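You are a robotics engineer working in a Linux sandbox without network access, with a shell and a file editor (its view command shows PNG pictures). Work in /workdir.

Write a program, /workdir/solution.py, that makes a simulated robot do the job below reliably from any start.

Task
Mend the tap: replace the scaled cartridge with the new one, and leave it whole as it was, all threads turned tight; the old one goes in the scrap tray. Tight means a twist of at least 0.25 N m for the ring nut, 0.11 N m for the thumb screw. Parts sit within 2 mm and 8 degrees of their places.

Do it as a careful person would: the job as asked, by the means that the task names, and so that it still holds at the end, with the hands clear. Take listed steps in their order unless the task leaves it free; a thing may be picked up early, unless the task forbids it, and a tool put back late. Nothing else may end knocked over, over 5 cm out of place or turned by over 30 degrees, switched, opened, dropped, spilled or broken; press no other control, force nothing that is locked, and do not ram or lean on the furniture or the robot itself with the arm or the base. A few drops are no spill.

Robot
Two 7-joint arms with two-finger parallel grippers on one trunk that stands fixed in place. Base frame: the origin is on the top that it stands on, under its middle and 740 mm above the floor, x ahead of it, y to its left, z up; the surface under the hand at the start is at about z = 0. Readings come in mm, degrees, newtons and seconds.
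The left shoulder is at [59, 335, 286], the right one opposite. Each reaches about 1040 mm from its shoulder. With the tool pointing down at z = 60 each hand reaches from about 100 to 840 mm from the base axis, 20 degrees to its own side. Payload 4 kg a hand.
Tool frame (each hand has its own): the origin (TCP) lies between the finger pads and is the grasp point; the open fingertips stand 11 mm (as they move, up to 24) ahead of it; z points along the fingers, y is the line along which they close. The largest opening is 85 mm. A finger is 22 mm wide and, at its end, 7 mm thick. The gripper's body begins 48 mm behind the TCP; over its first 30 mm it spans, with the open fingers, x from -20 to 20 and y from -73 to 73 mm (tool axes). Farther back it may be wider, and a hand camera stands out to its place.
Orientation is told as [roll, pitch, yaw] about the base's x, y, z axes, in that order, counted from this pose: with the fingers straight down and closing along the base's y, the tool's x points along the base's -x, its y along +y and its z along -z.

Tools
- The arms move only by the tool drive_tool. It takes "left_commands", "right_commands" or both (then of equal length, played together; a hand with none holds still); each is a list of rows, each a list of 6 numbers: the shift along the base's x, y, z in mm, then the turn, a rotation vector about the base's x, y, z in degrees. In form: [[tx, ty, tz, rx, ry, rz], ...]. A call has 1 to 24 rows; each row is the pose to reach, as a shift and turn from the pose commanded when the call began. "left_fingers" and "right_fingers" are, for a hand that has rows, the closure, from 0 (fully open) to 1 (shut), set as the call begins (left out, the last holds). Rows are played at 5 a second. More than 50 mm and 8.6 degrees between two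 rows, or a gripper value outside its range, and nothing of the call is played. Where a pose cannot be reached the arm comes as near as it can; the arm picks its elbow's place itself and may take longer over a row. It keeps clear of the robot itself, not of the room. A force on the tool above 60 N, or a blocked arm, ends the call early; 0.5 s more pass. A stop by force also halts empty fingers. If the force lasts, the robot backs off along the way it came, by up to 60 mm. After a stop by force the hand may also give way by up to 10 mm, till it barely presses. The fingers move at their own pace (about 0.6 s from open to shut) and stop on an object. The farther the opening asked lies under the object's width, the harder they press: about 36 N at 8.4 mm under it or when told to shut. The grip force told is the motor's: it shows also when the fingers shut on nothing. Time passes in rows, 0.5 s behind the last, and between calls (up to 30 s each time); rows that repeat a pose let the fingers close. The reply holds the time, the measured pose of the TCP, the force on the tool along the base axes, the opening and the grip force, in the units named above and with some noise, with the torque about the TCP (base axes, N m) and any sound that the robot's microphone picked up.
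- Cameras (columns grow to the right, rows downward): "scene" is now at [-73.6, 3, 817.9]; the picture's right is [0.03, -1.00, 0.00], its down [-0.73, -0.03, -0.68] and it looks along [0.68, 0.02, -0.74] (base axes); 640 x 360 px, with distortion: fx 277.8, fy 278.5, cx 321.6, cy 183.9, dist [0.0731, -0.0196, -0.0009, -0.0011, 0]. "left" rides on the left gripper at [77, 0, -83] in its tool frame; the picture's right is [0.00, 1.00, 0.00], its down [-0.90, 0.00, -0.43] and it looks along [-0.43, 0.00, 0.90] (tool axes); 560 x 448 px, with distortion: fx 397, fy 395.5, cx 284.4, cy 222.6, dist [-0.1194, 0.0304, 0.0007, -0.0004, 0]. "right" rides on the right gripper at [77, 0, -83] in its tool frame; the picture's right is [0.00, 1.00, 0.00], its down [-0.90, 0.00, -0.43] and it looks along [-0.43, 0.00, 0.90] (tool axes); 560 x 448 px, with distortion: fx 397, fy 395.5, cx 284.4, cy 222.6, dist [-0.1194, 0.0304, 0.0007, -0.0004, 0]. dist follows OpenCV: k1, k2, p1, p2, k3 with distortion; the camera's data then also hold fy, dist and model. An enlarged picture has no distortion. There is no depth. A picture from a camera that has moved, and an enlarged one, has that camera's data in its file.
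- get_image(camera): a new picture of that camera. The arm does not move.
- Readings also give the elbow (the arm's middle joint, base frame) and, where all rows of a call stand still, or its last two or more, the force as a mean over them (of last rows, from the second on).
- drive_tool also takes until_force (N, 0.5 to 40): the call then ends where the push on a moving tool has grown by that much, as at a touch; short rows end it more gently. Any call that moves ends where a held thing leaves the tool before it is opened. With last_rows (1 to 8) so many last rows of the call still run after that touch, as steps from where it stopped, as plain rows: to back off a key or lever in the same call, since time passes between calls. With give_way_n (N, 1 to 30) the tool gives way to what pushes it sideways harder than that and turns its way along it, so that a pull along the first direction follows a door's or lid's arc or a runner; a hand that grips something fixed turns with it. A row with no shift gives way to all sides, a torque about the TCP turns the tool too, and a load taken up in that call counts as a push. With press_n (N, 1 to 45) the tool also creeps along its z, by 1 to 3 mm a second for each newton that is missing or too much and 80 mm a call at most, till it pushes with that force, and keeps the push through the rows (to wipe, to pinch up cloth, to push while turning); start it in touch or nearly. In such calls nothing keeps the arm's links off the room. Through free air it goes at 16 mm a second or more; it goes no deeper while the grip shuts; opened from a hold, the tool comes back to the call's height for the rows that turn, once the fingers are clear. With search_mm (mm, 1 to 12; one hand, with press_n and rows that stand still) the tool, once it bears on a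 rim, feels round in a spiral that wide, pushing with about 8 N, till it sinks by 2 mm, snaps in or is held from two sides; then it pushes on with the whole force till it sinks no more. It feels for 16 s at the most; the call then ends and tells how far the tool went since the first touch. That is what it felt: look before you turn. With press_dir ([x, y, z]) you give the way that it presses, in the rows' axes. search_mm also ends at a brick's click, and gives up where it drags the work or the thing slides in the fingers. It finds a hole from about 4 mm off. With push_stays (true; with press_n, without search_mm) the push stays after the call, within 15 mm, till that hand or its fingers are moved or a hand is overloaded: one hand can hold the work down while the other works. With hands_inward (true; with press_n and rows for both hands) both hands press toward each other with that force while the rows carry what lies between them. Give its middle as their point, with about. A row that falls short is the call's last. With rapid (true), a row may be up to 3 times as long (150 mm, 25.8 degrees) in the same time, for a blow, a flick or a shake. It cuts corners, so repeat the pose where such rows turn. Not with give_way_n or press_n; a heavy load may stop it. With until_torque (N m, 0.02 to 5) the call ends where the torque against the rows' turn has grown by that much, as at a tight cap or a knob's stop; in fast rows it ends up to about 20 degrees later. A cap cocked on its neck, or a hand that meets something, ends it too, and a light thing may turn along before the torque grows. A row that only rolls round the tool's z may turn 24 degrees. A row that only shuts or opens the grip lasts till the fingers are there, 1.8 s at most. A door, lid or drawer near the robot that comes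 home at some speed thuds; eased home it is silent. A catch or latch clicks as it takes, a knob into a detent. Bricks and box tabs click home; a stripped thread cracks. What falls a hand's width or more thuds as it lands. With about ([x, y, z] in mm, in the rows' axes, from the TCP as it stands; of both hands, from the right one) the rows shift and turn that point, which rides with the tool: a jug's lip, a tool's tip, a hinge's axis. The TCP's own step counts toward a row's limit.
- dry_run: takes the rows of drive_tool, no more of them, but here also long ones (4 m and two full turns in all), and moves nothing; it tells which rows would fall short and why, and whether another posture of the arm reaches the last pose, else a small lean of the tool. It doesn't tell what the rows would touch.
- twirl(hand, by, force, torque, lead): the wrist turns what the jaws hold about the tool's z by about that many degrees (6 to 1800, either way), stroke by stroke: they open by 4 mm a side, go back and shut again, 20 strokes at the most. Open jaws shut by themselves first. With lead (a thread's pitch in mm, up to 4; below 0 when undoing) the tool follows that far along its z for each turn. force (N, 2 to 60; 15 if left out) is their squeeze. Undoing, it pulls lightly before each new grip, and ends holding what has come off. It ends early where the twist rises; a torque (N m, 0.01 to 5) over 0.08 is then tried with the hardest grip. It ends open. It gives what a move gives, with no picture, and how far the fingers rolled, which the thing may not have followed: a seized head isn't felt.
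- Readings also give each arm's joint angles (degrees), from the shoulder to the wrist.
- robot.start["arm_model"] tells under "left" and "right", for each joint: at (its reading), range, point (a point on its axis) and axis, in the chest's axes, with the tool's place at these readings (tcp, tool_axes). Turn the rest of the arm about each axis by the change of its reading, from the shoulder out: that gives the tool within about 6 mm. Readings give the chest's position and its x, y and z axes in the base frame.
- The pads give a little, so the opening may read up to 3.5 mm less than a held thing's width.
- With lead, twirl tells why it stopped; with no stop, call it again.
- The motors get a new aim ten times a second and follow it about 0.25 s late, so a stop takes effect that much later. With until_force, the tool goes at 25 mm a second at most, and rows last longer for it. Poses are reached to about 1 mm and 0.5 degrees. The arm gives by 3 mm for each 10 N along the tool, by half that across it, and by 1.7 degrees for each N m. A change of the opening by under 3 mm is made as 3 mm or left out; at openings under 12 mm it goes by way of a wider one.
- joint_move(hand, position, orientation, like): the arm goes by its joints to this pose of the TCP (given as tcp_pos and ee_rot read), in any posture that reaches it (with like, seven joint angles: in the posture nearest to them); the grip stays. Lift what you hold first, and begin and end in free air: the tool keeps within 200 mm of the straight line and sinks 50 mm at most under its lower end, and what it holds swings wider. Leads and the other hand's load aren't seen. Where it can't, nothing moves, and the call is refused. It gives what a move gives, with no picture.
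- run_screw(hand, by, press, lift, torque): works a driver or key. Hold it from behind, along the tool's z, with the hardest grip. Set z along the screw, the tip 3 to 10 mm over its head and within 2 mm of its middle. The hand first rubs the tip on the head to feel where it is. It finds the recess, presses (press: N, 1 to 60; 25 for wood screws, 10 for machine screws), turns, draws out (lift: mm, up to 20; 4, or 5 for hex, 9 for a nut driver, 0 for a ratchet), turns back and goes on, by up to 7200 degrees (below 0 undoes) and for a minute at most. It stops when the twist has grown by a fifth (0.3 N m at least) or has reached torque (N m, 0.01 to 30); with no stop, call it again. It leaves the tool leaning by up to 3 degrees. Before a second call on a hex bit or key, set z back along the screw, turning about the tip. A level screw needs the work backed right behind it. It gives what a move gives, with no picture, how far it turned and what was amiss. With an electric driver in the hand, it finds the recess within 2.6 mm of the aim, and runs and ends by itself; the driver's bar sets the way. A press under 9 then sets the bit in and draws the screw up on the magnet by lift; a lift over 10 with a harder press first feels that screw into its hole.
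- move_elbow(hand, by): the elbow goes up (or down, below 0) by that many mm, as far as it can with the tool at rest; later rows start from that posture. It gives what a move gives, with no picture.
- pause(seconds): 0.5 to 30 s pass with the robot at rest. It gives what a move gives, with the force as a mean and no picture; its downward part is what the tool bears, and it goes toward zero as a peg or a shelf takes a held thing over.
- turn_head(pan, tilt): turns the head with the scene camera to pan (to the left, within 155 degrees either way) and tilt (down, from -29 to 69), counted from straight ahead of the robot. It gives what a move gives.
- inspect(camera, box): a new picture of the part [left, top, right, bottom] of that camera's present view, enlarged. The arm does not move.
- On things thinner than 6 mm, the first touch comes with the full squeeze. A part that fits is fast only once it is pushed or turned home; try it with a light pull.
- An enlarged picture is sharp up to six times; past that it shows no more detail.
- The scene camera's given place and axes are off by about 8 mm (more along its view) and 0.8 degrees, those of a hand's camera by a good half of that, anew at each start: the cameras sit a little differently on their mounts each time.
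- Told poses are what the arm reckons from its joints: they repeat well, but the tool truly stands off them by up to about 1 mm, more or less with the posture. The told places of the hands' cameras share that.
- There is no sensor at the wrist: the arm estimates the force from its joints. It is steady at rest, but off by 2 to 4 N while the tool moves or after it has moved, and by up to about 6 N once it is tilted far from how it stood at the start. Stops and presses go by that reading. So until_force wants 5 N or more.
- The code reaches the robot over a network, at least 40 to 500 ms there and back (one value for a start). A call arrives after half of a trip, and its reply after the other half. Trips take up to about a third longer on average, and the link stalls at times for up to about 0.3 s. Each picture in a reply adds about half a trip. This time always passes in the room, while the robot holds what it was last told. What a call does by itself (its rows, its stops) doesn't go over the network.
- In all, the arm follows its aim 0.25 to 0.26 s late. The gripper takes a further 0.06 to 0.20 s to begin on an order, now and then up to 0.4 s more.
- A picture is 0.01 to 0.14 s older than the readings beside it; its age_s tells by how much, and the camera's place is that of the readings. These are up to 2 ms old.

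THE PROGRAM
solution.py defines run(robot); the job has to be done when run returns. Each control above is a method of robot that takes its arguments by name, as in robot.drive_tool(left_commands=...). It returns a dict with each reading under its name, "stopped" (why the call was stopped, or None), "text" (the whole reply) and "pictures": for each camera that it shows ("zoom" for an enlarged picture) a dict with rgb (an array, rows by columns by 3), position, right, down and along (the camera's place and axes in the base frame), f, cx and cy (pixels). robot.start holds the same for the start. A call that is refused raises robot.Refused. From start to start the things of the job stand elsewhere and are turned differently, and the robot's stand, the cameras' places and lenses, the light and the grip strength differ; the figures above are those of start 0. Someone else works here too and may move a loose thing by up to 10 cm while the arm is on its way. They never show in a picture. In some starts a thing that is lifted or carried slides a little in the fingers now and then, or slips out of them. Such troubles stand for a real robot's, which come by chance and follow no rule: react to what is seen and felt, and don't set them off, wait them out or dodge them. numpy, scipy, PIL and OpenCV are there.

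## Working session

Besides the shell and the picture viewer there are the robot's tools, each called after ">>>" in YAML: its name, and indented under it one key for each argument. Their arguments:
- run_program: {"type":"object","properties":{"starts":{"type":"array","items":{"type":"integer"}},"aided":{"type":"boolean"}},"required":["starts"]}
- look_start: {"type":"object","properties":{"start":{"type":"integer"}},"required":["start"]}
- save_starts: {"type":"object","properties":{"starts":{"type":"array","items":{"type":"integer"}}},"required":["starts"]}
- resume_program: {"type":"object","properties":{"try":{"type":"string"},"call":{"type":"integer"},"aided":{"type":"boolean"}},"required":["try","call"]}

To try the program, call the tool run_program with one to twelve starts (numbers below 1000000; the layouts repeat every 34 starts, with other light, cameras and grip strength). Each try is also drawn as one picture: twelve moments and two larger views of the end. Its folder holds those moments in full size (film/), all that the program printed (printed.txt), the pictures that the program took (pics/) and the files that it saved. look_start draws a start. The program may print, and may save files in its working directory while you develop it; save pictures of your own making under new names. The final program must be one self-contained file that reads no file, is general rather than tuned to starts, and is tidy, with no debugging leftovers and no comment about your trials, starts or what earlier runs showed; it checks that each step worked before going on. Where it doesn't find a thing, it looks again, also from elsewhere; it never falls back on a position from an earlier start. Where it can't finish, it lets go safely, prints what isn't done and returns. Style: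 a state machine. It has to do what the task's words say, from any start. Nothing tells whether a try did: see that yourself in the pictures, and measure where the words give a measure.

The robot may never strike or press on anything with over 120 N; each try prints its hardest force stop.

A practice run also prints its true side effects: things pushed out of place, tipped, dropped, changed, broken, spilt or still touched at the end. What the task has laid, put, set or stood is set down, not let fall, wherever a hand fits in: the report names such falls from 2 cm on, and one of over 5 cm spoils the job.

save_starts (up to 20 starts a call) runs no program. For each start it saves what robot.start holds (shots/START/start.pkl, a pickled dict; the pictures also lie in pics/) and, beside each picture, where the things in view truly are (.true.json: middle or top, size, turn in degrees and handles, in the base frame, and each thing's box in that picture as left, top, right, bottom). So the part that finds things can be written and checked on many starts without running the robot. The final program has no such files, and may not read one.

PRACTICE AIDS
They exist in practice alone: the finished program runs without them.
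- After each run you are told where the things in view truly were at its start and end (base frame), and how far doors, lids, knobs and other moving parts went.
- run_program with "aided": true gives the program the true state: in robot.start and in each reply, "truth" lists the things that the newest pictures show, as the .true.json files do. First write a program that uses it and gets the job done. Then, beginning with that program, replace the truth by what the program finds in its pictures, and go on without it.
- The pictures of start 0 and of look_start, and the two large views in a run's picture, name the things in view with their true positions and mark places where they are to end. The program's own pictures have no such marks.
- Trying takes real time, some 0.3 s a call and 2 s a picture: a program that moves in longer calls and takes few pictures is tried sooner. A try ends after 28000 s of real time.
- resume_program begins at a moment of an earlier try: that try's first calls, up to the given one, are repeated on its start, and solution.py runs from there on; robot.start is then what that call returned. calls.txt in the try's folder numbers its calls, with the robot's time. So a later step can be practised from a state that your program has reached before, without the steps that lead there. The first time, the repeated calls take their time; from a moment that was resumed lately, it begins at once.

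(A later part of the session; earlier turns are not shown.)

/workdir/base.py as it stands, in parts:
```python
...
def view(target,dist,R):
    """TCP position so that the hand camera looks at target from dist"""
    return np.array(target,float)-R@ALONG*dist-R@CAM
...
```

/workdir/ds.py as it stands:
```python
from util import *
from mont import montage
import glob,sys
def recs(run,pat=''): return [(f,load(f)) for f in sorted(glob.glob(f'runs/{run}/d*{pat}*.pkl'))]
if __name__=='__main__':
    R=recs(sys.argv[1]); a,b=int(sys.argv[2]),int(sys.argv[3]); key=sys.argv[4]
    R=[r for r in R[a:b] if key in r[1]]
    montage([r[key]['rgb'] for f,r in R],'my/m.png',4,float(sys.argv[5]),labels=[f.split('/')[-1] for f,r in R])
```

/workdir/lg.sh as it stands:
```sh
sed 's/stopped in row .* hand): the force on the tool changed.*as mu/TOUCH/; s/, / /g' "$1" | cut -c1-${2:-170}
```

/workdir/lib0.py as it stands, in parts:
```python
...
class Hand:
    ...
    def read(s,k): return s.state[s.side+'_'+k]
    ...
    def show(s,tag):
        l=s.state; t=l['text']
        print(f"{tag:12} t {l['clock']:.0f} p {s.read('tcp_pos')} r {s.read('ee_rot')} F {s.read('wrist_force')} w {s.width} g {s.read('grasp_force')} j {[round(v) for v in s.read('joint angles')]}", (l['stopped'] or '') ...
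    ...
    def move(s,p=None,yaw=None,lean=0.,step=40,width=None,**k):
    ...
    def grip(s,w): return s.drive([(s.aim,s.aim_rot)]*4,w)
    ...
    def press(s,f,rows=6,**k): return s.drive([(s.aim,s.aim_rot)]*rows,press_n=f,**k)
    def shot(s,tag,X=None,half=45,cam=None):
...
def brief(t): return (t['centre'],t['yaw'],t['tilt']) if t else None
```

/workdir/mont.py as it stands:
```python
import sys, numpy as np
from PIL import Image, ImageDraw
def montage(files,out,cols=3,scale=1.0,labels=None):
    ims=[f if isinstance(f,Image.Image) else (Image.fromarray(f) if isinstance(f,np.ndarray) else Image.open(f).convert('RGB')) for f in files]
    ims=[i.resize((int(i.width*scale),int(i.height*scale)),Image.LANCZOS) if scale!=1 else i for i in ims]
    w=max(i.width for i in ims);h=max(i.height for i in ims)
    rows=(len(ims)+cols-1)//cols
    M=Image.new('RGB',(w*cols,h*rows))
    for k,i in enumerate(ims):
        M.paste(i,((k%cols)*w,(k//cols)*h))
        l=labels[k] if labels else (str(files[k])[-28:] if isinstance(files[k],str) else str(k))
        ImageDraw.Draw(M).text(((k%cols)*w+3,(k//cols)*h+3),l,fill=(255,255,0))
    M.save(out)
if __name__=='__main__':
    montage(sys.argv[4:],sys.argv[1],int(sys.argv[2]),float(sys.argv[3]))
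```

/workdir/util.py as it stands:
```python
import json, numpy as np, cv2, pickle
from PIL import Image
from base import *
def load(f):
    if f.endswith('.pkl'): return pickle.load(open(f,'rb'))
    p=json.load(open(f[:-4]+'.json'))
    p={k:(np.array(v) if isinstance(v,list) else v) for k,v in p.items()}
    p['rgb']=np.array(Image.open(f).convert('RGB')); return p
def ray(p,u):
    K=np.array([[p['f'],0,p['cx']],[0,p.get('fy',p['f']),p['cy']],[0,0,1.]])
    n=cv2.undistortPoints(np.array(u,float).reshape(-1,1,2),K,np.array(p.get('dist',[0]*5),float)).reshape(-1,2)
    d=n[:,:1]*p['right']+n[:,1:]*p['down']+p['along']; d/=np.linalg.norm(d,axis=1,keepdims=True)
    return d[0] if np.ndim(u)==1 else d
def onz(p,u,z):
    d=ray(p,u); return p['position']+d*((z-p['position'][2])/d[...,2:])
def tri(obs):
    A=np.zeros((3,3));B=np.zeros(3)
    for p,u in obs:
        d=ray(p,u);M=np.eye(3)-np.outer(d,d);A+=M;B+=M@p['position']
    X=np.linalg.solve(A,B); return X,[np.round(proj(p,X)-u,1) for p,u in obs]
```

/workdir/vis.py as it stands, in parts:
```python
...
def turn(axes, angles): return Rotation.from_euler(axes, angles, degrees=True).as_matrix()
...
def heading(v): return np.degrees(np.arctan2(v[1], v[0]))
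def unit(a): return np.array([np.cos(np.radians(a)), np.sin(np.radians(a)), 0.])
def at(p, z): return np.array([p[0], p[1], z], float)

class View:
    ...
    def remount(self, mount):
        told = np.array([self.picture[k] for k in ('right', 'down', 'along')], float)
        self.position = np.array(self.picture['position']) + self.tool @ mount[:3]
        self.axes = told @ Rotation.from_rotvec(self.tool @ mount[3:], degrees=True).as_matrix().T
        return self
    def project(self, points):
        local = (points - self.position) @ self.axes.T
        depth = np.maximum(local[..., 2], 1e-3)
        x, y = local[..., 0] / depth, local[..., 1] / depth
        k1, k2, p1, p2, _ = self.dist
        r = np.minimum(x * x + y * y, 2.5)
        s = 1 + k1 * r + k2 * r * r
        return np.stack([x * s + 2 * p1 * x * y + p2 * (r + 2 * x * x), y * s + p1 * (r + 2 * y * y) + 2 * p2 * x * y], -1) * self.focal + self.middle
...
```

View /workdir/my/m.png

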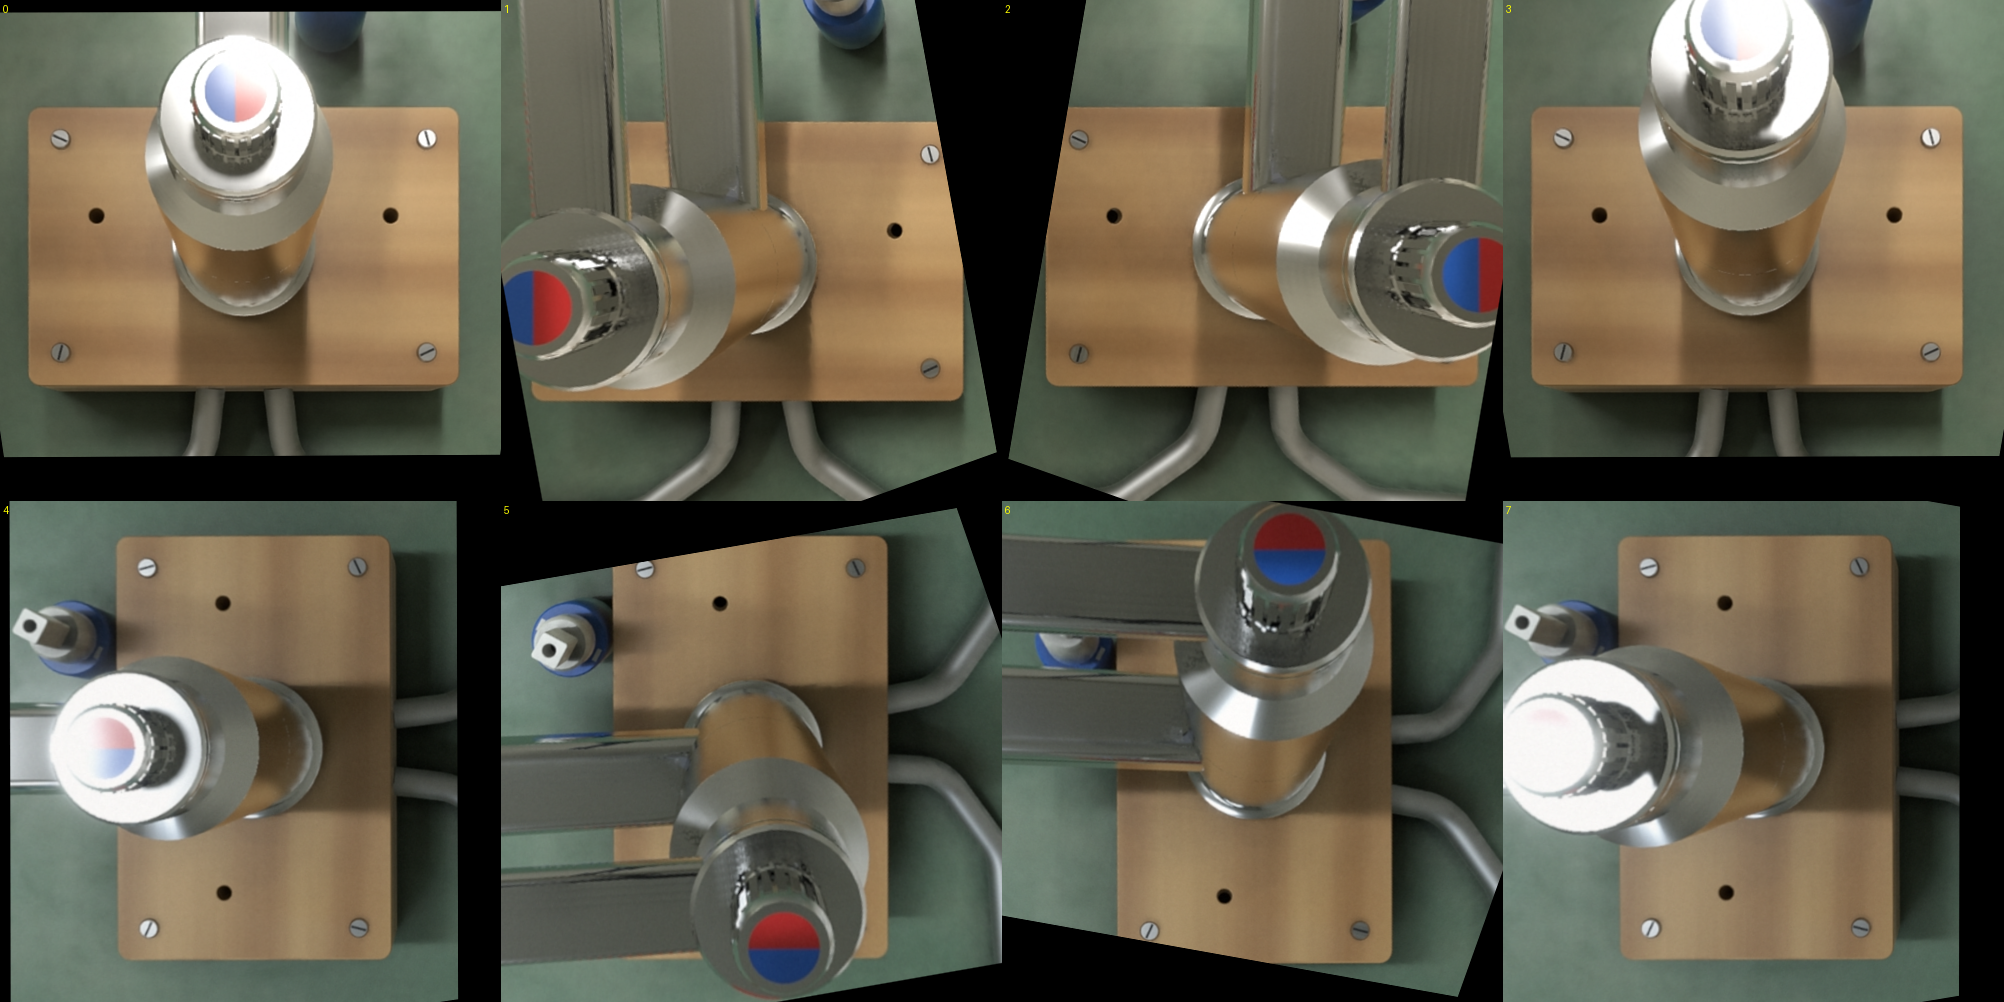

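```bash
cd /workdir; cat >> vis.py <<'E'
    def gradients(self, blur):
        """Colour gradients along the columns and rows, in grey levels a pixel."""
        blur = max(0.7, round(blur * 4) / 4)
        if blur not in self.fields:
            smooth = cv2.GaussianBlur(np.sqrt(self.rgb.astype(np.float32) * 255), (0, 0), blur)
            self.fields[blur] = [cv2.Sobel(smooth, -1, *d, ksize=3, scale=2.5 * blur / 8) for d in ((1, 0), (0, 1))]
        return self.fields[blur]
    def across(self, pixels, normals, blur):
        """How strong an edge with the given normal is at each pixel."""
        gx, gy = (sample(g, pixels) for g in self.gradients(blur))
        nx, ny = normals[..., :1], normals[..., 1:]
        return np.linalg.norm(gx * nx + gy * ny, axis=-1), np.linalg.norm(gy * nx - gx * ny, axis=-1)
    def inside(self, pixels, margin=3):
        return np.all((pixels > margin) & (pixels < np.array(self.rgb.shape[1::-1]) - 1 - margin), -1)

def sample(image, pixels, mode=cv2.INTER_LINEAR):
    flat = pixels.reshape(-1, pixels.shape[-2], 2).astype(np.float32)
    return cv2.remap(image, flat, None, mode).reshape(*pixels.shape[:-1], -1)

class Pose:
    def __init__(self, origin, axes=np.eye(3)):
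        self.origin, self.axes = np.array(origin, float), axes
    def __call__(self, points): return points @ self.axes.T + self.origin
    def local(self, points): return (points - self.origin) @ self.axes
    def nudged(self, step, frame=np.eye(3), about=np.zeros(3)):
        spin = Rotation.from_rotvec(frame @ step[3:], degrees=True).as_matrix()
        pivot = self(about)
        return Pose(pivot + spin @ (self.origin - pivot) + frame @ step[:3], spin @ self.axes)
    yaw = property(lambda self: heading(self.axes[:, 0]))
    tilt = property(lambda self: np.degrees(np.arccos(np.clip(self.axes[2, 2], -1, 1))))

def circle(radius, z, x=0., y=0., gap=2.5):
    a = np.linspace(0, 2 * np.pi, max(12, int(2 * np.pi * radius / gap)), endpoint=False)
    c, s, o = np.cos(a), np.sin(a), np.zeros_like(a)
    return np.stack([x + radius * c, y + radius * s, z + o, -s, c, o], 1)

def line(a, b, gap=2.5):
    a, b = np.array(a, float), np.array(b, float)
    length = np.linalg.norm(b - a)
    n = max(2, int(round(length / gap)))
    return np.hstack([a + (b - a) * (np.arange(n)[:, None] + .5) / n, np.tile((b - a) / length, (n, 1))])

def outline(x0, x1, y0, y1, z0, z1=None, gap=2.5, corner=0.):
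    z1 = z0 if z1 is None else z1
    return np.vstack([line((x0 + corner, y, z0), (x1 - corner, y, z1), gap) for y in (y0, y1)] +
                     [line((x, y0 + corner, z), (x, y1 - corner, z), gap) for x, z in ((x0, z0), (x1, z1))])

class Shape:
    def __init__(self, edges, rounds=(), boxes=(), flanks=()):
        self.edges, self.rounds, self.boxes, self.flanks = np.vstack(edges), rounds, boxes, flanks
    def holds(self, points):
        radius, z = np.hypot(points[..., 0], points[..., 1]), points[..., 2]
        hit = np.zeros(z.shape, bool)
        for z0, z1, r0, r1 in self.rounds:
            hit |= (z > z0 + .3) & (z < z1 - .3) & (radius < r0 + (r1 - r0) * (z - z0) / (z1 - z0) - .5)
        for box in self.boxes:
            hit |= np.all((points > np.add(box[::2], .3)) & (points < np.subtract(box[1::2], .3)), -1)
        return hit
    def seen(self, eye, screens=()):
        edges = [self.edges]
        for z0, z1, r in self.flanks:
            if np.hypot(*eye[:2]) > 1.5 * r:
                side = np.degrees(np.arccos(r / np.hypot(*eye[:2])))
                edges += [line(at(r * unit(a), z0), at(r * unit(a), z1)) for a in (heading(eye) - side, heading(eye) + side)]
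        edges = np.vstack(edges)
        way = eye - edges[:, :3]
        way /= np.linalg.norm(way, axis=1, keepdims=True)
        rays = edges[:, None, :3] + way[:, None] * np.geomspace(1, 170, 60)[:, None]
        hidden = self.holds(rays)
        for screen in screens: hidden |= screen(rays)
        return edges[~hidden.any(1)]

def trace(view, shape, pose, screens=()):
    edges = shape.seen(pose.local(view.position), [lambda p, s=s: s(pose(p)) for s in screens])
    pixels = view.project(pose(edges[:, :3]))
    along = view.project(pose(edges[:, :3] + edges[:, 3:])) - pixels
    normals = along[:, ::-1] * [1, -1] / (np.linalg.norm(along, axis=1, keepdims=True) + 1e-9)
    return edges[:, :3], pixels, normals

def match(view, shape, pose, reach, screens=()):
    points, pixels, normals = trace(view, shape, pose, screens)
    keep = view.inside(pixels)
    points, pixels, normals = points[keep], pixels[keep], normals[keep]
    if not len(points): return points, pixels, normals, np.zeros(0)
    scale = view.scale(pose(points.mean(0)))
    offsets = np.linspace(-1, 1, 25) * max(2.5, reach * scale)
    strong, skew = view.across(pixels[:, None] + normals[:, None] * offsets[:, None], normals[:, None], 0.2 * scale)
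    peak = np.zeros(strong.shape, bool)
    peak[:, 1:-1] = (strong[:, 1:-1] >= strong[:, :-2]) & (strong[:, 1:-1] > strong[:, 2:])
    worth = np.clip(strong - 1.5 * skew, 0, None)
    worth = peak * worth ** 2 / (worth ** 2 + 12 ** 2)
    k = np.clip(np.argmax(worth * (1 - .5 * np.linspace(-1, 1, 25) ** 2), 1), 1, 23)
    i = np.arange(len(k))
    a, b, c = strong[i, k - 1], strong[i, k], strong[i, k + 1]
    shift = offsets[k] + np.clip((a - c) / (2 * (a - 2 * b + c) - 1e-6), -.5, .5) * (offsets[1] - offsets[0])
    return points, pixels + normals * shift[:, None], normals, worth[i, k]

def misses(view, pose, pairs, soft):
    points, pixels, normals, worth = pairs
    if not len(points): return np.zeros(0)
    miss = np.sum((view.project(pose(points)) - pixels) * normals, 1) / view.scale(pose(points.mean(0)))
    return np.sign(miss) * np.sqrt(worth * np.log1p((miss / soft) ** 2))

def refine(view, shape, pose, slack, frame=np.eye(3), about=np.zeros(3), screens=(), reaches=(2.5, 1.5, 1., .6)):
    slack = np.array(slack, float)
    free, start = slack > 0, pose
    def moved(x):
        step = np.zeros(6)
        step[free] = x * slack[free]
        return start.nudged(step, frame, about)
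    x = np.zeros(free.sum())
    for reach in reaches:
        pairs = match(view, shape, pose, reach, screens)
        x = least_squares(lambda x: np.r_[misses(view, moved(x), pairs, reach / 3), x], x, diff_step=None, max_nfev=15).x
        pose = moved(x)
    points, pixels, normals, worth = match(view, shape, pose, .6, screens)
    return pose, worth.sum() / max(len(worth), 25)

def search(view, shape, poses, half, step, screens=()):
    span = np.arange(-half, half + step / 2, step)
    shifts = np.stack(np.meshgrid(span, span, [0.], indexing='ij'), -1).reshape(-1, 1, 3)
    best = (-1., None)
    for pose in poses:
        points, pixels, normals = trace(view, shape, pose, screens)
        strong, skew = view.across(view.project(pose(points) + shifts), normals, 0.4 * step * view.scale(pose.origin))
        score = np.mean((strong - skew) / (strong + skew + 10), 1)
        if score.max() > best[0]: best = (score.max(), Pose(pose.origin + shifts[score.argmax(), 0], pose.axes))
    return best[::-1]
E
cat > cal1.py <<'E'
from ds import *
from vis import *
def tapshape(L=85,W=55,sx=73,sy=42.5,hx=14,hy=58,zt=32,zs=33,zd=181,rd=8,part=None):
    E=dict(block=[outline(-W,W,-L,L,zt,gap=5,corner=8)],screws=[circle(3.9,zs,i*sy,j*sx,2) for i in(-1,1) for j in(-1,1)],holes=[circle(3,zt,hx,j*hy,1.5) for j in(-1,1)],disc=[circle(rd,zd,gap=1.5)])
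    return Shape(sum([v for k,v in E.items() if part in(None,k)],[]),rounds=[(30,36,30,30),(30,146,27,27),(146,167,20,20),(167,181,10,10)],boxes=[(0,120,-16,16,70,110),(0,90,-13,13,155,177)])
def draw(view,shape,pose,screens=(),im=None,col=(255,0,255)):
    im=view.rgb.copy() if im is None else im
    for u in trace(view,shape,pose,screens)[1]:
        if np.all(np.abs(u)<3000): cv2.circle(im,(int(u[0]*16),int(u[1]*16)),14,col,-1,cv2.LINE_AA,4)
    return im
def truthtap(run):
    r=recs(run,'cal')[0][1]; return Pose(at(r['truth']['dome cover']['centre'],0),turn('z',r['truth']['mixer handle']['yaw']-90))
if __name__=='__main__':
  S=tapshape(); ims=[]; data=[]
  for run in ('017_start26','017_start3','017_start2','017_start12'):
    tap=truthtap(run)
    for f,r in recs(run,'cal'):
      for key in ('full','zoom'):
        v=View(r[key],r['rot'])
        if key=='full': p,sc=search(v,S,[tap],12,1.5)
        p,s2=refine(v,S,p,[10,10,10,2,2,2],about=np.array([0,0,32.]))
        data.append((run,v,p,tap))
        if key=='zoom': print(run,np.round(p.origin-tap.origin,1),round(p.yaw,2),round(p.tilt,2),round(sc,2),round(s2,2)); ims.append(draw(v,S,p))
  pickle.dump(data,open('my/cal.pkl','wb'))
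  montage(ims[:4]+ims[8:10],'my/m.png',3,1.1)
E
time python3 cal1.py
```

```text
017_start26 [-1.  -2.7  3.4] -179.92 0.18 0.48 0.65
017_start26 [ 3.9 -1.   4.9] 179.81 1.1 0.54 0.71
017_start26 [-1.9  2.9  5. ] -179.82 0.99 0.5 0.64
017_start26 [-1.4 -2.6  3.5] -179.98 0.72 0.43 0.66
017_start3 [-1.5  0.4 -2. ] -89.67 0.72 0.5 0.62
017_start3 [-1.1 -0.4 -0.3] -89.92 0.2 0.5 0.58
017_start3 [-0.5  0.5  0.3] -89.7 0.58 0.48 0.62
017_start3 [-1.6 -0.  -1.7] -89.76 0.69 0.46 0.6
017_start2 [-2.9 -4.1 -0.5] -179.58 0.45 0.46 0.56
017_start2 [ 4.9 -3.3  0.8] -179.78 0.92 0.47 0.66
017_start2 [-2.1  3.9  0.7] -179.54 0.86 0.46 0.6
017_start2 [-2.6 -4.  -0.2] -179.63 0.27 0.42 0.57
017_start12 [-2.1  1.8  1.2] -89.38 0.71 0.49 0.67
017_start12 [-1.3 -2.5  2.4] -89.65 0.81 0.53 0.61
017_start12 [1.4 0.6 3.3] -89.21 0.65 0.53 0.71
017_start12 [-1.7  1.   1.4] -89.35 0.49 0.46 0.64
real	0m4.993s
user	0m4.023s
sys	0m1.068s
```

View /workdir/my/m.png

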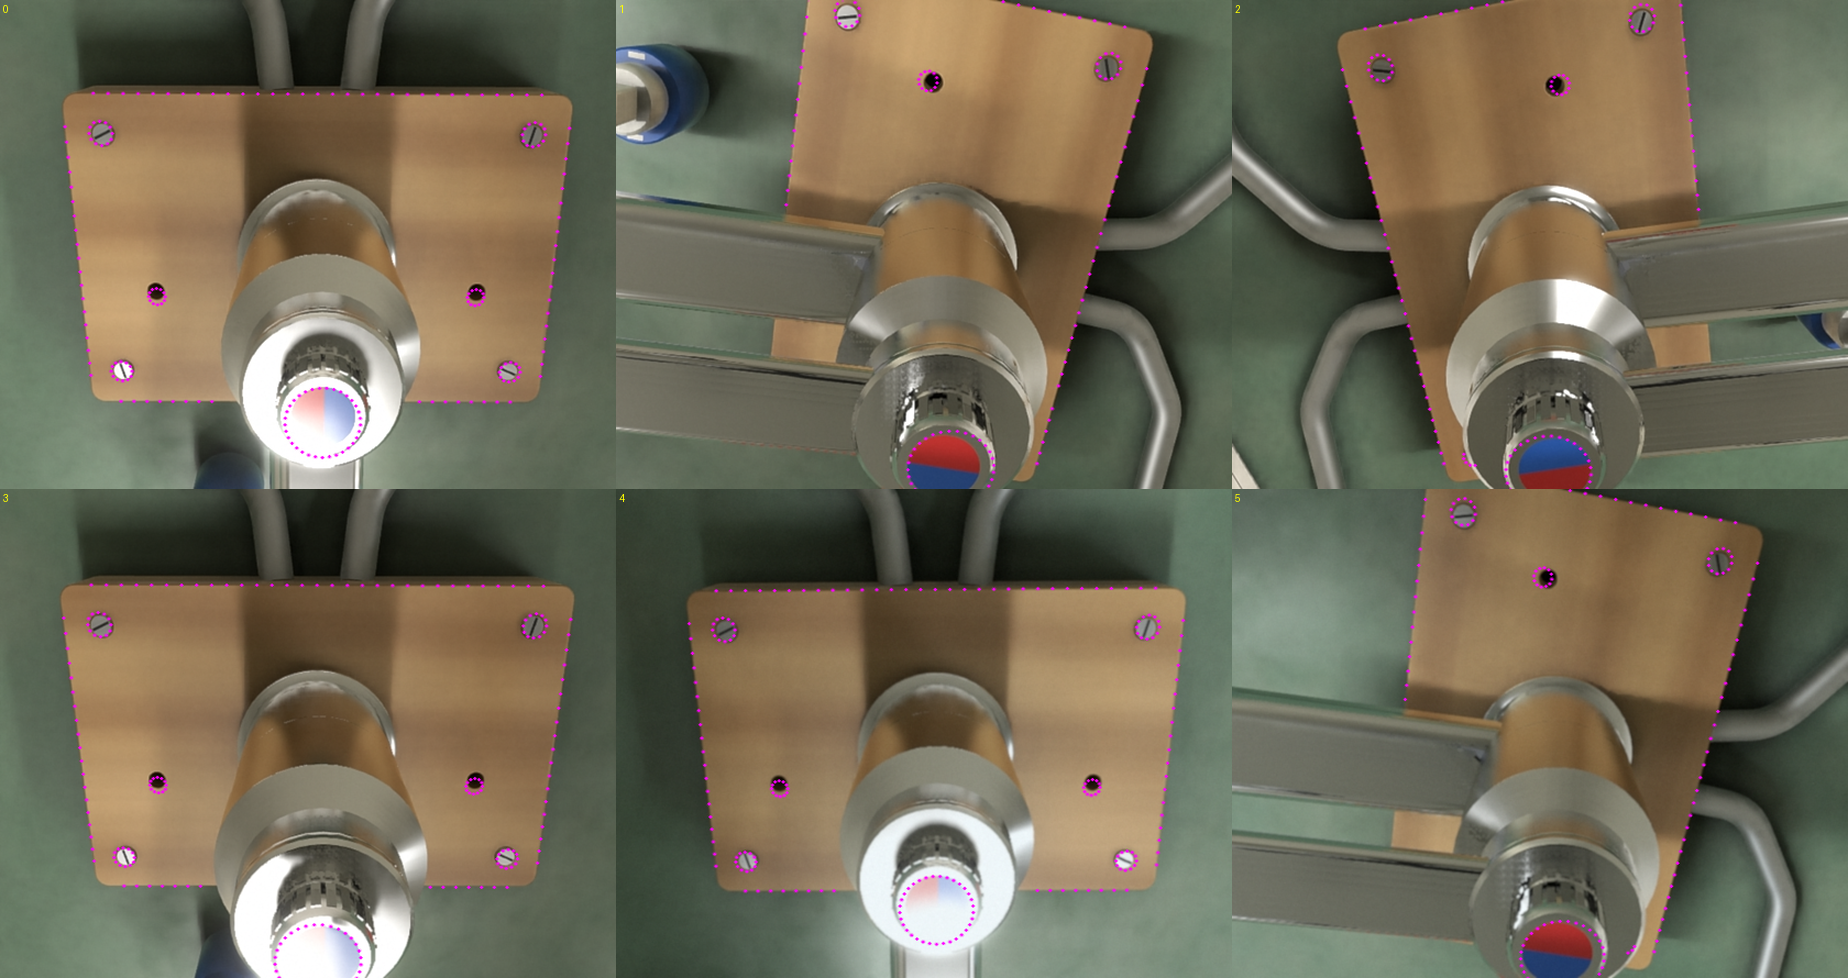

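```bash
cd /workdir; cat > cal2.py <<'E'
from cal1 import *
data=pickle.load(open('my/cal.pkl','rb'))
runs=sorted({d[0] for d in data})
def pts(g):
    L,W,sx,sy,hx,hy,zt,zs,rd,rs,rh,zd=g
    a=outline(-55,55,-85,85,0,gap=5,corner=8); a[:,0]*=W/55; a[:,1]*=L/85; a[:,2]=zt
    def c(r,z,x,y,r0,gap): e=circle(r0,z,0,0,gap); e[:,:2]=e[:,:2]*r/r0+[x,y]; return e
    return np.vstack([a]+[c(rs,zs,i*sy,j*sx,3.9,2) for i in(-1,1) for j in(-1,1)]+[c(rh,zt,hx,j*hy,3,1.5) for j in(-1,1)]+[c(rd,zd,0,0,7,1.5)])
g0=np.array([85,55,73,42.5,12.5,58,32,33,7.2,3.9,3,181.]); x=np.r_[g0,np.zeros(10*len(runs))]
S0=tapshape()
for it,reach in enumerate((1.5,1.2,1,.8,.6,.6)):
    S=Shape([pts(x[:12])],S0.rounds,S0.boxes); M=[]
    for run,v,p,tap in data:
        k=12+10*runs.index(run)
        if it: v.remount(x[k:k+6]); p=tap.nudged(np.r_[x[k+6:k+9],0,0,x[k+9]])
        m=match(v,S,p,reach); idx=[np.argmin(np.linalg.norm(S.edges[:,:3]-q,axis=1)) for q in m[0]]; M.append((idx,m))
    def res(x):
        P=pts(x[:12])[:,:3]; out=[(x[11]-181)*10]
        for (run,v,p,tap),(idx,m) in zip(data,M):
            k=12+10*runs.index(run); v.remount(x[k:k+6]); p=tap.nudged(np.r_[x[k+6:k+9],0,0,x[k+9]])
            out.append(misses(v,p,(P[idx],*m[1:]),10 if it==0 else reach/2)*(10 if it==0 else 1)); out.append(x[k+8]*10)
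        return np.hstack(out)
    x=least_squares(res,x,max_nfev=12).x
    print(np.round(x[:12],2))
for i,r in enumerate(runs): print(r,np.round(x[12+10*i:22+10*i],2))
pickle.dump({r:x[12+10*i:18+10*i] for i,r in enumerate(runs)},open('my/mounts.pkl','wb'))
E
time python3 cal2.py
```

```text
[ 83.48  53.94  71.02  41.44  11.93  57.04  37.66  38.81   7.65   3.48
   2.6  181.  ]
[ 84.37  54.56  71.62  41.75  11.98  57.63  36.54  38.03   7.8    3.37
   2.65 181.  ]
[ 84.54  54.68  71.74  41.83  12.    57.74  36.41  37.95   7.83   3.33
   2.66 181.  ]
[ 84.54  54.68  71.72  41.83  12.    57.74  36.43  38.01   7.82   3.31
   2.66 181.  ]
[ 84.52  54.66  71.71  41.83  11.99  57.72  36.52  38.08   7.81   3.29
   2.67 181.  ]
[ 84.52  54.66  71.7   41.83  12.    57.72  36.54  38.12   7.81   3.29
   2.67 181.  ]
017_start12 [ 0.08  7.15 -0.12  0.05 -0.59  3.99 -0.31 -0.45  0.   -3.34]
017_start2 [  1.38 -13.01  -2.84   0.05   0.08  -7.04   0.86  -0.26   0.     7.39]
017_start26 [ 1.39  1.88  1.39  0.3  -0.05  2.41  0.91  0.51 -0.   -2.34]
017_start3 [ -4.39  29.37  -2.78   0.15  -0.45  21.3   -0.65   0.69  -0.   -21.06]
real	0m13.169s
user	0m19.038s
sys	0m0.308s
```

```bash
cd /workdir; sed -i 's/out.append(x\[k+8\]\*10)/out.append(x[k+8]*10); out.append(x[k+9]*20)/' cal2.py; python3 cal2.py | tail -6; sed -i 's/out=\[(x\[11\]-181)\*10\]/out=[(x[11]-181)*10,(x[0]-85)*100]/' cal2.py;  python3 cal2.py | tail -6
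```

```text
[ 84.49  54.64  71.68  41.81  11.99  57.71  36.44  37.99   7.82   3.29
   2.66 181.  ]
017_start12 [ 0.22  2.63  0.06  0.02 -0.56  0.64 -0.28 -0.43  0.   -0.  ]
017_start2 [ 2.18 -2.57 -2.62  0.08  0.13  0.35  0.82 -0.39 -0.    0.  ]
017_start26 [ 1.2  -1.16  1.55  0.32 -0.02  0.07  0.9   0.53 -0.   -0.  ]
017_start3 [ 1.3   1.55 -2.67  0.11 -0.44  0.22 -0.86  0.32 -0.   -0.  ]
[ 85.    54.97  72.1   42.07  12.07  58.05  35.71  37.26   7.87   3.31
   2.69 181.  ]
017_start12 [ 0.89  2.63 -0.9   0.02 -0.6   0.64 -0.27 -0.43  0.   -0.  ]
017_start2 [ 2.92 -2.58 -3.57  0.08  0.08  0.35  0.82 -0.39 -0.    0.  ]
017_start26 [ 1.97 -1.26  0.64  0.3  -0.08  0.07  0.9   0.53 -0.   -0.  ]
017_start3 [ 2.11  1.28 -3.6   0.06 -0.51  0.21 -0.84  0.32 -0.   -0.  ]
```

```bash
cd /workdir; sh lg.sh runs/017_start26/printed.txt | grep -E "handle touch|pick handle"; awk '{print}' runs/017_start26/calls.txt | grep -E " (51[5-9]|52[0-9])\.[0-9] s"
cat lib0.py > solution.py; cat >> solution.py <<'E'

def run(robot):
    h=Hand(robot,'right'); tap=np.array([380,-250,0.]); h.show('start')
    def look(tag,zoom=False):
        t=h.shot(tag,at(tap,172) if zoom else None,30); print('   ',tag,[brief(t.get(n)) for n in ('thumb screw','mixer handle','new cartridge')])
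        s=t.get('thumb screw'); 
        if not s or s['tilt']>20: raise Slip
    try:
        look('over')
        for dx,dy,da in ((0,0,0),(0,0,7),(0,0,-7),(0,0,15),(1.5,0,0),(-1.5,0,0),(0,1.5,0),(0,-1.5,0),(3,0,0),(0,3,0),(0,0,4)):
            p=tap+[dx,dy,0]; y=180+da
            h.move(at(p,198),y); h.move(at(p,190),y,step=2,until_force=6); h.move(at(p,168),y,step=1,until_force=5); h.show(f'{dx},{dy},{da}'); look('touch',True)
            if h.pos[2]>177:
                h.move(at(tap,h.pos[2]+.5),180); h.move(at(tap,168),180,step=1,until_force=5); h.show('  fixed'); look('fixed')
            h.move(at(h.aim,198),h.yaw,step=2); h.show('  up'); look('up')
    except Slip: print('lost')
E
```

```text
pick handle  t 510 p [251.7 -120.3 25.9] r [0.0 -0.1 -179.9] F [0.0 -0.8 -0.1] w 38.0 g 33.0 j [28 35 -26 136 51 18 -99]   
handle touch t 520 p [380.8 -249.9 174.8] r [-0.1 -0.1 179.7] F [-0.3 0.3 1.3] w 38.0 g 32.6 j [-26 21 -50 117 20 51 -36] TOUCH  
273 515.1 s inspect
274 516.2 s drive_tool
275 520.5 s drive_tool
276 522.3 s drive_tool
277 523.4 s drive_tool
278 525.4 s drive_tool
279 527.0 s drive_tool
```

```bash
cd /workdir; tail -18 solution.py | head -8; ls runs | tail -3
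```

```text
        return T
def brief(t): return (t['centre'],t['yaw'],t['tilt']) if t else None

def run(robot):
    h=Hand(robot,'right'); tap=np.array([380,-250,0.]); h.show('start')
    def look(tag,zoom=False):
        t=h.shot(tag,at(tap,172) if zoom else None,30); print('   ',tag,[brief(t.get(n)) for n in ('thumb screw','mixer handle','new cartridge')])
        s=t.get('thumb screw'); 
017_start26
017_start3
018_start12
```

>>> resume_program:
  try: "017_start26"
  call: 273
  aided: true

```text
start 26: the program ran to its end; ended at 638 s after 96 calls; force stops 0; side effects: mt lever is still touched; picture: runs/019_start26/film.png
truly, at the start (base frame, mm): new cartridge middle [274.0, -213.0, 36.0], turned 90.0 degrees; mixer handle middle [347.0, -250.0, 162.0], turned -90.0 degrees; dome cover middle [380.0, -250.0, 131.0], turned -90.0 degrees; thumb screw middle [380.0, -250.0, 169.0], turned -90.0 degrees; scrap top [350.0, -540.0, 4.0], turned -90.0 degrees; cartridge holder middle [350.0, -35.0, 9.0], turned -90.0 degrees; scrap tray middle [350.0, -540.0, 15.0], turned -90.0 degrees; tap leaflet middle [626.0, -156.0, 133.0], turned -80.0 degrees
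truly, at the end (base frame, mm): new cartridge middle [380.0, -250.0, 129.0], turned 90.0 degrees; mixer handle middle [346.0, -252.0, 184.0], turned -87.0 degrees; dome cover middle [380.0, -250.0, 131.0], turned -90.0 degrees; thumb screw middle [379.0, -250.0, 191.0], turned 68.0 degrees; scaled cartridge middle [351.0, -540.0, 40.0], turned -90.0 degrees; scrap top [350.0, -540.0, 4.0], turned -90.0 degrees; tap leaflet middle [626.0, -156.0, 133.0], turned -80.0 degrees; cartridge holder middle [350.0, -35.0, 9.0], turned -90.0 degrees; scrap tray middle [350.0, -540.0, 15.0], turned -90.0 degrees
4, 54, -30]   
    up [([379.0, -251.0, 191.0], 64.0, 0), ([346.0, -250.0, 184.0], -91.0, 0), ([380.0, -250.0, 129.0], 90.0, 0)]
3,0,0        t 605 p [382.1, -250.7, 189.2] r [0.0, -0.1, 179.9] F [-1.3, 0.3, 0.1] w 38.0 g 32.8 j [-23, 18, -45, 116, 16, 53, -31] stopped in row 4 (right hand): the force on the tool changed by as muc  
    touch [([382.0, -251.0, 182.0], 64.0, 0), ([348.0, -250.0, 175.0], -91.0, 0), ([380.0, -249.0, 129.0], 90.0, 0)]
  fixed      t 610 p [380.7, -249.9, 176.0] r [0.0, -0.1, 179.9] F [-0.1, -0.4, 0.6] w 38.0 g 32.5 j [-22, 19, -44, 117, 17, 50, -32] stopped in row 17 (right hand): the force on the tool changed by as mu  
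    fixed [([380.0, -250.0, 172.0], 64.0, 0), ([347.0, -250.0, 162.0], -91.0, 0), ([380.0, -250.0, 129.0], 90.0, 0)]
  up         t 614 p [380.6, -250.1, 197.4] r [0.0, 0.0, 179.9] F [0.1, -0.6, -0.7] w 38.0 g 33.1 j [-23, 16, -45, 115, 14, 54, -30]   
    up [([380.0, -250.0, 190.0], 64.0, 0), ([347.0, -250.0, 183.0], -91.0, 0), ([380.0, -250.0, 129.0], 90.0, 0)]
0,3,0        t 618 p [379.8, -248.3, 189.2] r [0.0, -0.1, 179.9] F [0.8, -1.1, -0.1] w 38.0 g 33.3 j [-22, 17, -45, 116, 15, 52, -31] stopped in row 4 (right hand): the force on the tool changed by as muc  
    touch [([379.0, -248.0, 182.0], 64.0, 0), ([346.0, -248.0, 175.0], -91.0, 0), ([380.0, -249.0, 129.0], 90.0, 0)]
  fixed      t 624 p [380.4, -249.1, 176.1] r [0.0, 0.0, 179.9] F [-0.1, -0.7, 1.3] w 38.0 g 33.1 j [-21, 19, -44, 118, 17, 50, -32] stopped in row 17 (right hand): the force on the tool changed by as mu  
    fixed [([380.0, -250.0, 172.0], 64.0, 0), ([347.0, -249.0, 162.0], -91.0, 0), ([380.0, -249.0, 129.0], 90.0, 0)]
  up         t 627 p [379.9, -249.1, 198.5] r [0.0, 0.0, 179.9] F [-0.9, -0.6, -0.5] w 38.0 g 32.7 j [-23, 16, -45, 115, 14, 54, -29]   
    up [([379.0, -250.0, 191.0], 64.0, 0), ([346.0, -249.0, 184.0], -91.0, 0), ([380.0, -249.0, 129.0], 90.0, 0)]
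0,0,4        t 634 p [380.6, -249.4, 176.3] r [0.1, 0.2, -175.6] F [0.8, -0.3, 1.9] w 38.0 g 32.9 j [-21, 18, -44, 118, 17, 50, -28] stopped in row 16 (right hand): the force on the tool changed by as mu  
    touch [([380.0, -250.0, 172.0], 68.0, 0), ([347.0, -252.0, 162.0], -86.0, 0), ([380.0, -250.0, 129.0], 90.0, 0)]
  up         t 638 p [380.1, -250.2, 198.2] r [-0.2, -0.1, -176.1] F [0.3, -1.1, -1.2] w 38.0 g 32.9 j [-23, 16, -45, 115, 14, 54, -25]   
    up [([379.0, -250.0, 191.0], 68.0, 0), ([346.0, -252.0, 184.0], -87.0, 0), ([380.0, -250.0, 129.0], 90.0, 0)]
```

```bash
cd /workdir; sed 's/ r \[[^]]*\]//; s/ w 38.* j \[[^]]*\]//; s/stopped in.*/T/; s/\.0//g; s/, / /g' runs/019_start26/printed.txt | grep -v "up " | cut -c1-110
```

```text
start        t 515 p [380.1 -250.9 225.1] F [-0.4 0.5 -1.5]   
    over [([379 -251 219] 69 0) ([346 -250 212] -91 0) ([380 -249 129] 90 0)]
0,0,0        t 522 p [380.6 -249.9 174.9] F [0.6 -0.1 1] T
    touch [([380 -250 172] 70 0) ([347 -250 162] -90 0) ([380 -249 129] 90 0)]
0,0,7        t 531 p [380.8 -249.4 187.3] F [1.1 -1 0.7] T
    touch [([380 -250 181] 76 0) ([347 -253 174] -84 0) ([380 -249 129] 90 0)]
  fixed      t 534 p [380.2 -250.3 187.6] F [0.6 0.7 -0.2] T
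    fixed [([380 -250 181] 70 1) ([346 -250 174] -90 1) ([380 -249 129] 90 0)]
0,0,-7       t 542 p [380.2 -249.9 188.3] F [-0.8 -0.7 0.9] T
    touch [([380 -250 182] 62 0) ([347 -246 175] -98 0) ([380 -249 129] 90 0)]
  fixed      t 544 p [380.3 -250 187.7] F [-0.9 -0.3 1.4] T
    fixed [([380 -250 181] 69 0) ([346 -250 175] -91 0) ([380 -249 129] 90 0)]
0,0,15       t 552 p [380.9 -249.4 188.3] F [0.8 -1.2 -0.3] T
    touch [([380 -250 182] 84 0) ([348 -258 175] -76 0) ([380 -249 129] 90 0)]
  fixed      t 555 p [379.9 -250.7 188.4] F [2.3 -1.1 -0.3] T
    fixed [([379 -251 182] 70 0) ([346 -250 175] -90 0) ([380 -249 129] 90 0)]
1.5,0,0      t 564 p [380.9 -249.7 175.2] F [-1.1 0.6 0] T
    touch [([380 -250 172] 67 0) ([347 -249 162] -91 0) ([380 -249 129] 90 0)]
-1.5,0,0     t 573 p [379.7 -250.3 188.9] F [1 0.9 1.6] T
    touch [([379 -250 182] 67 0) ([346 -250 175] -91 0) ([380 -249 129] 90 0)]
  fixed      t 576 p [380.2 -250.3 187.8] F [1.4 1.2 1.1] T
    fixed [([380 -250 181] 67 0) ([346 -250 174] -91 0) ([380 -249 129] 90 0)]
0,1.5,0      t 585 p [380.5 -249 175.6] F [0.2 -2.4 1.5] T
    touch [([380 -250 172] 65 0) ([347 -249 162] -90 0) ([380 -249 129] 90 0)]
0,-1.5,0     t 596 p [380.5 -250 175.8] F [-0.4 1.4 2.2] T
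    touch [([380 -250 172] 65 0) ([347 -250 162] -91 0) ([380 -250 129] 90 0)]
3,0,0        t 605 p [382.1 -250.7 189.2] F [-1.3 0.3 0.1] T
    touch [([382 -251 182] 64 0) ([348 -250 175] -91 0) ([380 -249 129] 90 0)]
  fixed      t 610 p [380.7 -249.9 176] F [-0.1 -0.4 0.6] T
    fixed [([380 -250 172] 64 0) ([347 -250 162] -91 0) ([380 -250 129] 90 0)]
0,3,0        t 618 p [379.8 -248.3 189.2] F [0.8 -1.1 -0.1] T
    touch [([379 -248 182] 64 0) ([346 -248 175] -91 0) ([380 -249 129] 90 0)]
  fixed      t 624 p [380.4 -249.1 176.1] F [-0.1 -0.7 1.3] T
    fixed [([380 -250 172] 64 0) ([347 -249 162] -91 0) ([380 -249 129] 90 0)]
0,0,4        t 634 p [380.6 -249.4 176.3] F [0.8 -0.3 1.9] T
    touch [([380 -250 172] 68 0) ([347 -252 162] -86 0) ([380 -250 129] 90 0)]
```

```bash
cd /workdir; cat lib0.py > solution.py; cat >> solution.py <<'E'

def run(robot):
    h=Hand(robot,'right'); tap=np.array([380.6,-250,0.])
    def look(tag):
        t=h.shot(tag); s=t.get('thumb screw'); print(tag,np.round(h.pos-tap,1),h.read('wrist_force'),*[brief(t.get(n)) for n in ('thumb screw','mixer handle')],'THUD' if 'heard' in h.state['text'] else '')
        if not s or s['tilt']>20: raise Slip
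    def enter():
        for d in ((0,0),(.8,0),(0,.8),(0,-.8),(-.8,0)):
            p=tap+[*d,0]; h.move(at(p,193),180); h.move(at(p,184),180,step=1,until_force=5)
            if h.pos[2]<186: return
        raise Slip
    def up(): h.move(at(h.aim,196),180,step=2)
    try:
        h.move(at(tap,198),180)
        enter(); h.press(8,6); look('press8'); up()
        for d in ((1.3,0),(-1.3,0),(0,1.3),(0,-1.3),(1,1)):
            enter(); p=tap+[*d,0]; h.move(at(p,184),180); h.move(at(p,170),180,step=1,until_force=5); look(f'slow{d}'); up()
        for d in ((2,0),(-2,0),(0,2)):
            p=tap+[*d,0]; h.move(at(p,192),180); h.press(8,2,search_mm=3); look(f'search{d}'); up()
        for d in ((1.3,0),(-1.3,0),(0,1.3),(0,-1.3),(1,1)):
            enter(); p=tap+[*d,0]; h.move(at(p,184),184); h.press(8,6); look(f'press{d}'); up()
        for k in range(3):
            enter(); h.move(at(tap,180),180,step=1); h.grip(60); look('drop'); h.move(at(tap,174.5),180); h.grip(0); up()
    except Slip: print('lost')
E
```

```text
(no output)
```

>>> resume_program:
  try: "017_start26"
  call: 273
  aided: true

```text
start 26: the program ran to its end; ended at 711 s after 104 calls; force stops 0; side effects: mt lever is still touched; picture: runs/020_start26/film.png
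truly, at the start (base frame, mm): new cartridge middle [274.0, -213.0, 36.0], turned 90.0 degrees; mixer handle middle [347.0, -250.0, 162.0], turned -90.0 degrees; dome cover middle [380.0, -250.0, 131.0], turned -90.0 degrees; thumb screw middle [380.0, -250.0, 169.0], turned -90.0 degrees; scrap top [350.0, -540.0, 4.0], turned -90.0 degrees; cartridge holder middle [350.0, -35.0, 9.0], turned -90.0 degrees; scrap tray middle [350.0, -540.0, 15.0], turned -90.0 degrees; tap leaflet middle [626.0, -156.0, 133.0], turned -80.0 degrees
truly, at the end (base frame, mm): new cartridge middle [380.0, -250.0, 129.0], turned 90.0 degrees; mixer handle middle [347.0, -250.0, 182.0], turned -90.0 degrees; ring nut middle [380.0, -250.0, 128.0], turned -81.0 degrees; dome cover middle [380.0, -250.0, 131.0], turned -90.0 degrees; thumb screw middle [380.0, -250.0, 191.0], turned 90.0 degrees; scaled cartridge middle [351.0, -540.0, 40.0], turned -90.0 degrees; scrap top [350.0, -540.0, 4.0], turned -90.0 degrees; tap leaflet middle [626.0, -156.0, 133.0], turned -80.0 degrees; cartridge holder middle [350.0, -35.0, 9.0], turned -90.0 degrees; scrap tray middle [350.0, -540.0, 15.0], turned -90.0 degrees
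47.0, -250.0, 162.0], -90.0, 0) 
slow(1, 1) [  0.4   0.4 176.2] [-1.3, -1.3, 0.9] ([380.0, -250.0, 172.0], 69.0, 0) ([347.0, -249.0, 162.0], -90.0, 0) 
STOP         t 593 p [380.5, -249.2, 176.2] r [0.1, 0.7, 179.8] F [-0.5, -1.6, 1.0] w 38.0 g 32.6 j [-23, 19, -46, 118, 18, 50, -34] stopped in row 2 (right hand): it sank and bears again, or is held fro  
stopped in row 2 (right hand): it sank and bears again, or is held from two sides; the commanded pose is now the measured one
search(2, 0) [-1.000e-01  8.000e-01  1.762e+02] [-0.5, -1.6, 1.0] ([380.0, -250.0, 172.0], 69.0, 0) ([347.0, -249.0, 161.0], -91.0, 1) 
STOP         t 606 p [381.4, -249.7, 176.2] r [0.2, -1.0, -179.0] F [-0.9, -1.0, 0.6] w 38.0 g 32.7 j [-22, 20, -45, 116, 18, 52, -32] stopped in row 2 (right hand): it sank and bears again, or is held fro  
stopped in row 2 (right hand): it sank and bears again, or is held from two sides; the commanded pose is now the measured one
search(-2, 0) [  0.8   0.3 176.2] [-0.9, -1.0, 0.6] ([380.0, -250.0, 172.0], 70.0, 0) ([347.0, -250.0, 162.0], -89.0, 0) 
STOP         t 618 p [381.4, -249.5, 176.4] r [-0.1, -0.1, -179.4] F [-1.1, -0.8, 0.5] w 38.0 g 32.7 j [-22, 19, -44, 117, 17, 50, -32] stopped in row 2 (right hand): it sank and bears again, or is held fro  
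stopped in row 2 (right hand): it sank and bears again, or is held from two sides; the commanded pose is now the measured one
search(0, 2) [  0.8   0.5 176.4] [-1.1, -0.8, 0.5] ([380.0, -250.0, 172.0], 70.0, 0) ([347.0, -250.0, 162.0], -90.0, 0) 
press(1.3, 0) [  0.7   0.2 176.6] [-3.4, 1.0, 3.6] ([380.0, -250.0, 172.0], 73.0, 0) ([347.0, -252.0, 162.0], -86.0, 0) 
press(-1.3, 0) [  0.3   0.5 176.7] [0.5, -1.5, 7.2] ([380.0, -250.0, 172.0], 74.0, 0) ([347.0, -252.0, 162.0], -87.0, 0) 
press(0, 1.3) [  0.4   0.5 176.7] [1.4, -0.9, 4.8] ([380.0, -250.0, 172.0], 76.0, 0) ([347.0, -251.0, 162.0], -87.0, 0) 
press(0, -1.3) [  0.3   0.3 176.9] [0.7, 3.0, 2.1] ([380.0, -250.0, 172.0], 77.0, 0) ([347.0, -252.0, 162.0], -87.0, 0) 
press(1, 1) [  0.3   0.4 177. ] [-1.8, -1.1, 6.6] ([380.0, -250.0, 172.0], 78.0, 0) ([347.0, -252.0, 162.0], -87.0, 0) 
drop [1.000e-01 3.000e-01 1.798e+02] [0.7, -1.1, -0.5] ([380.0, -250.0, 172.0], 75.0, 0) ([347.0, -250.0, 160.0], -90.0, 4) 
drop [0.000e+00 1.000e-01 1.801e+02] [-0.8, -0.8, 0.6] ([380.0, -250.0, 172.0], 75.0, 0) ([347.0, -250.0, 160.0], -90.0, 4) 
drop [  0.2   0.4 180.1] [-0.2, -0.7, 2.1] ([380.0, -250.0, 172.0], 90.0, 0) ([347.0, -249.0, 160.0], -90.0, 4)
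```

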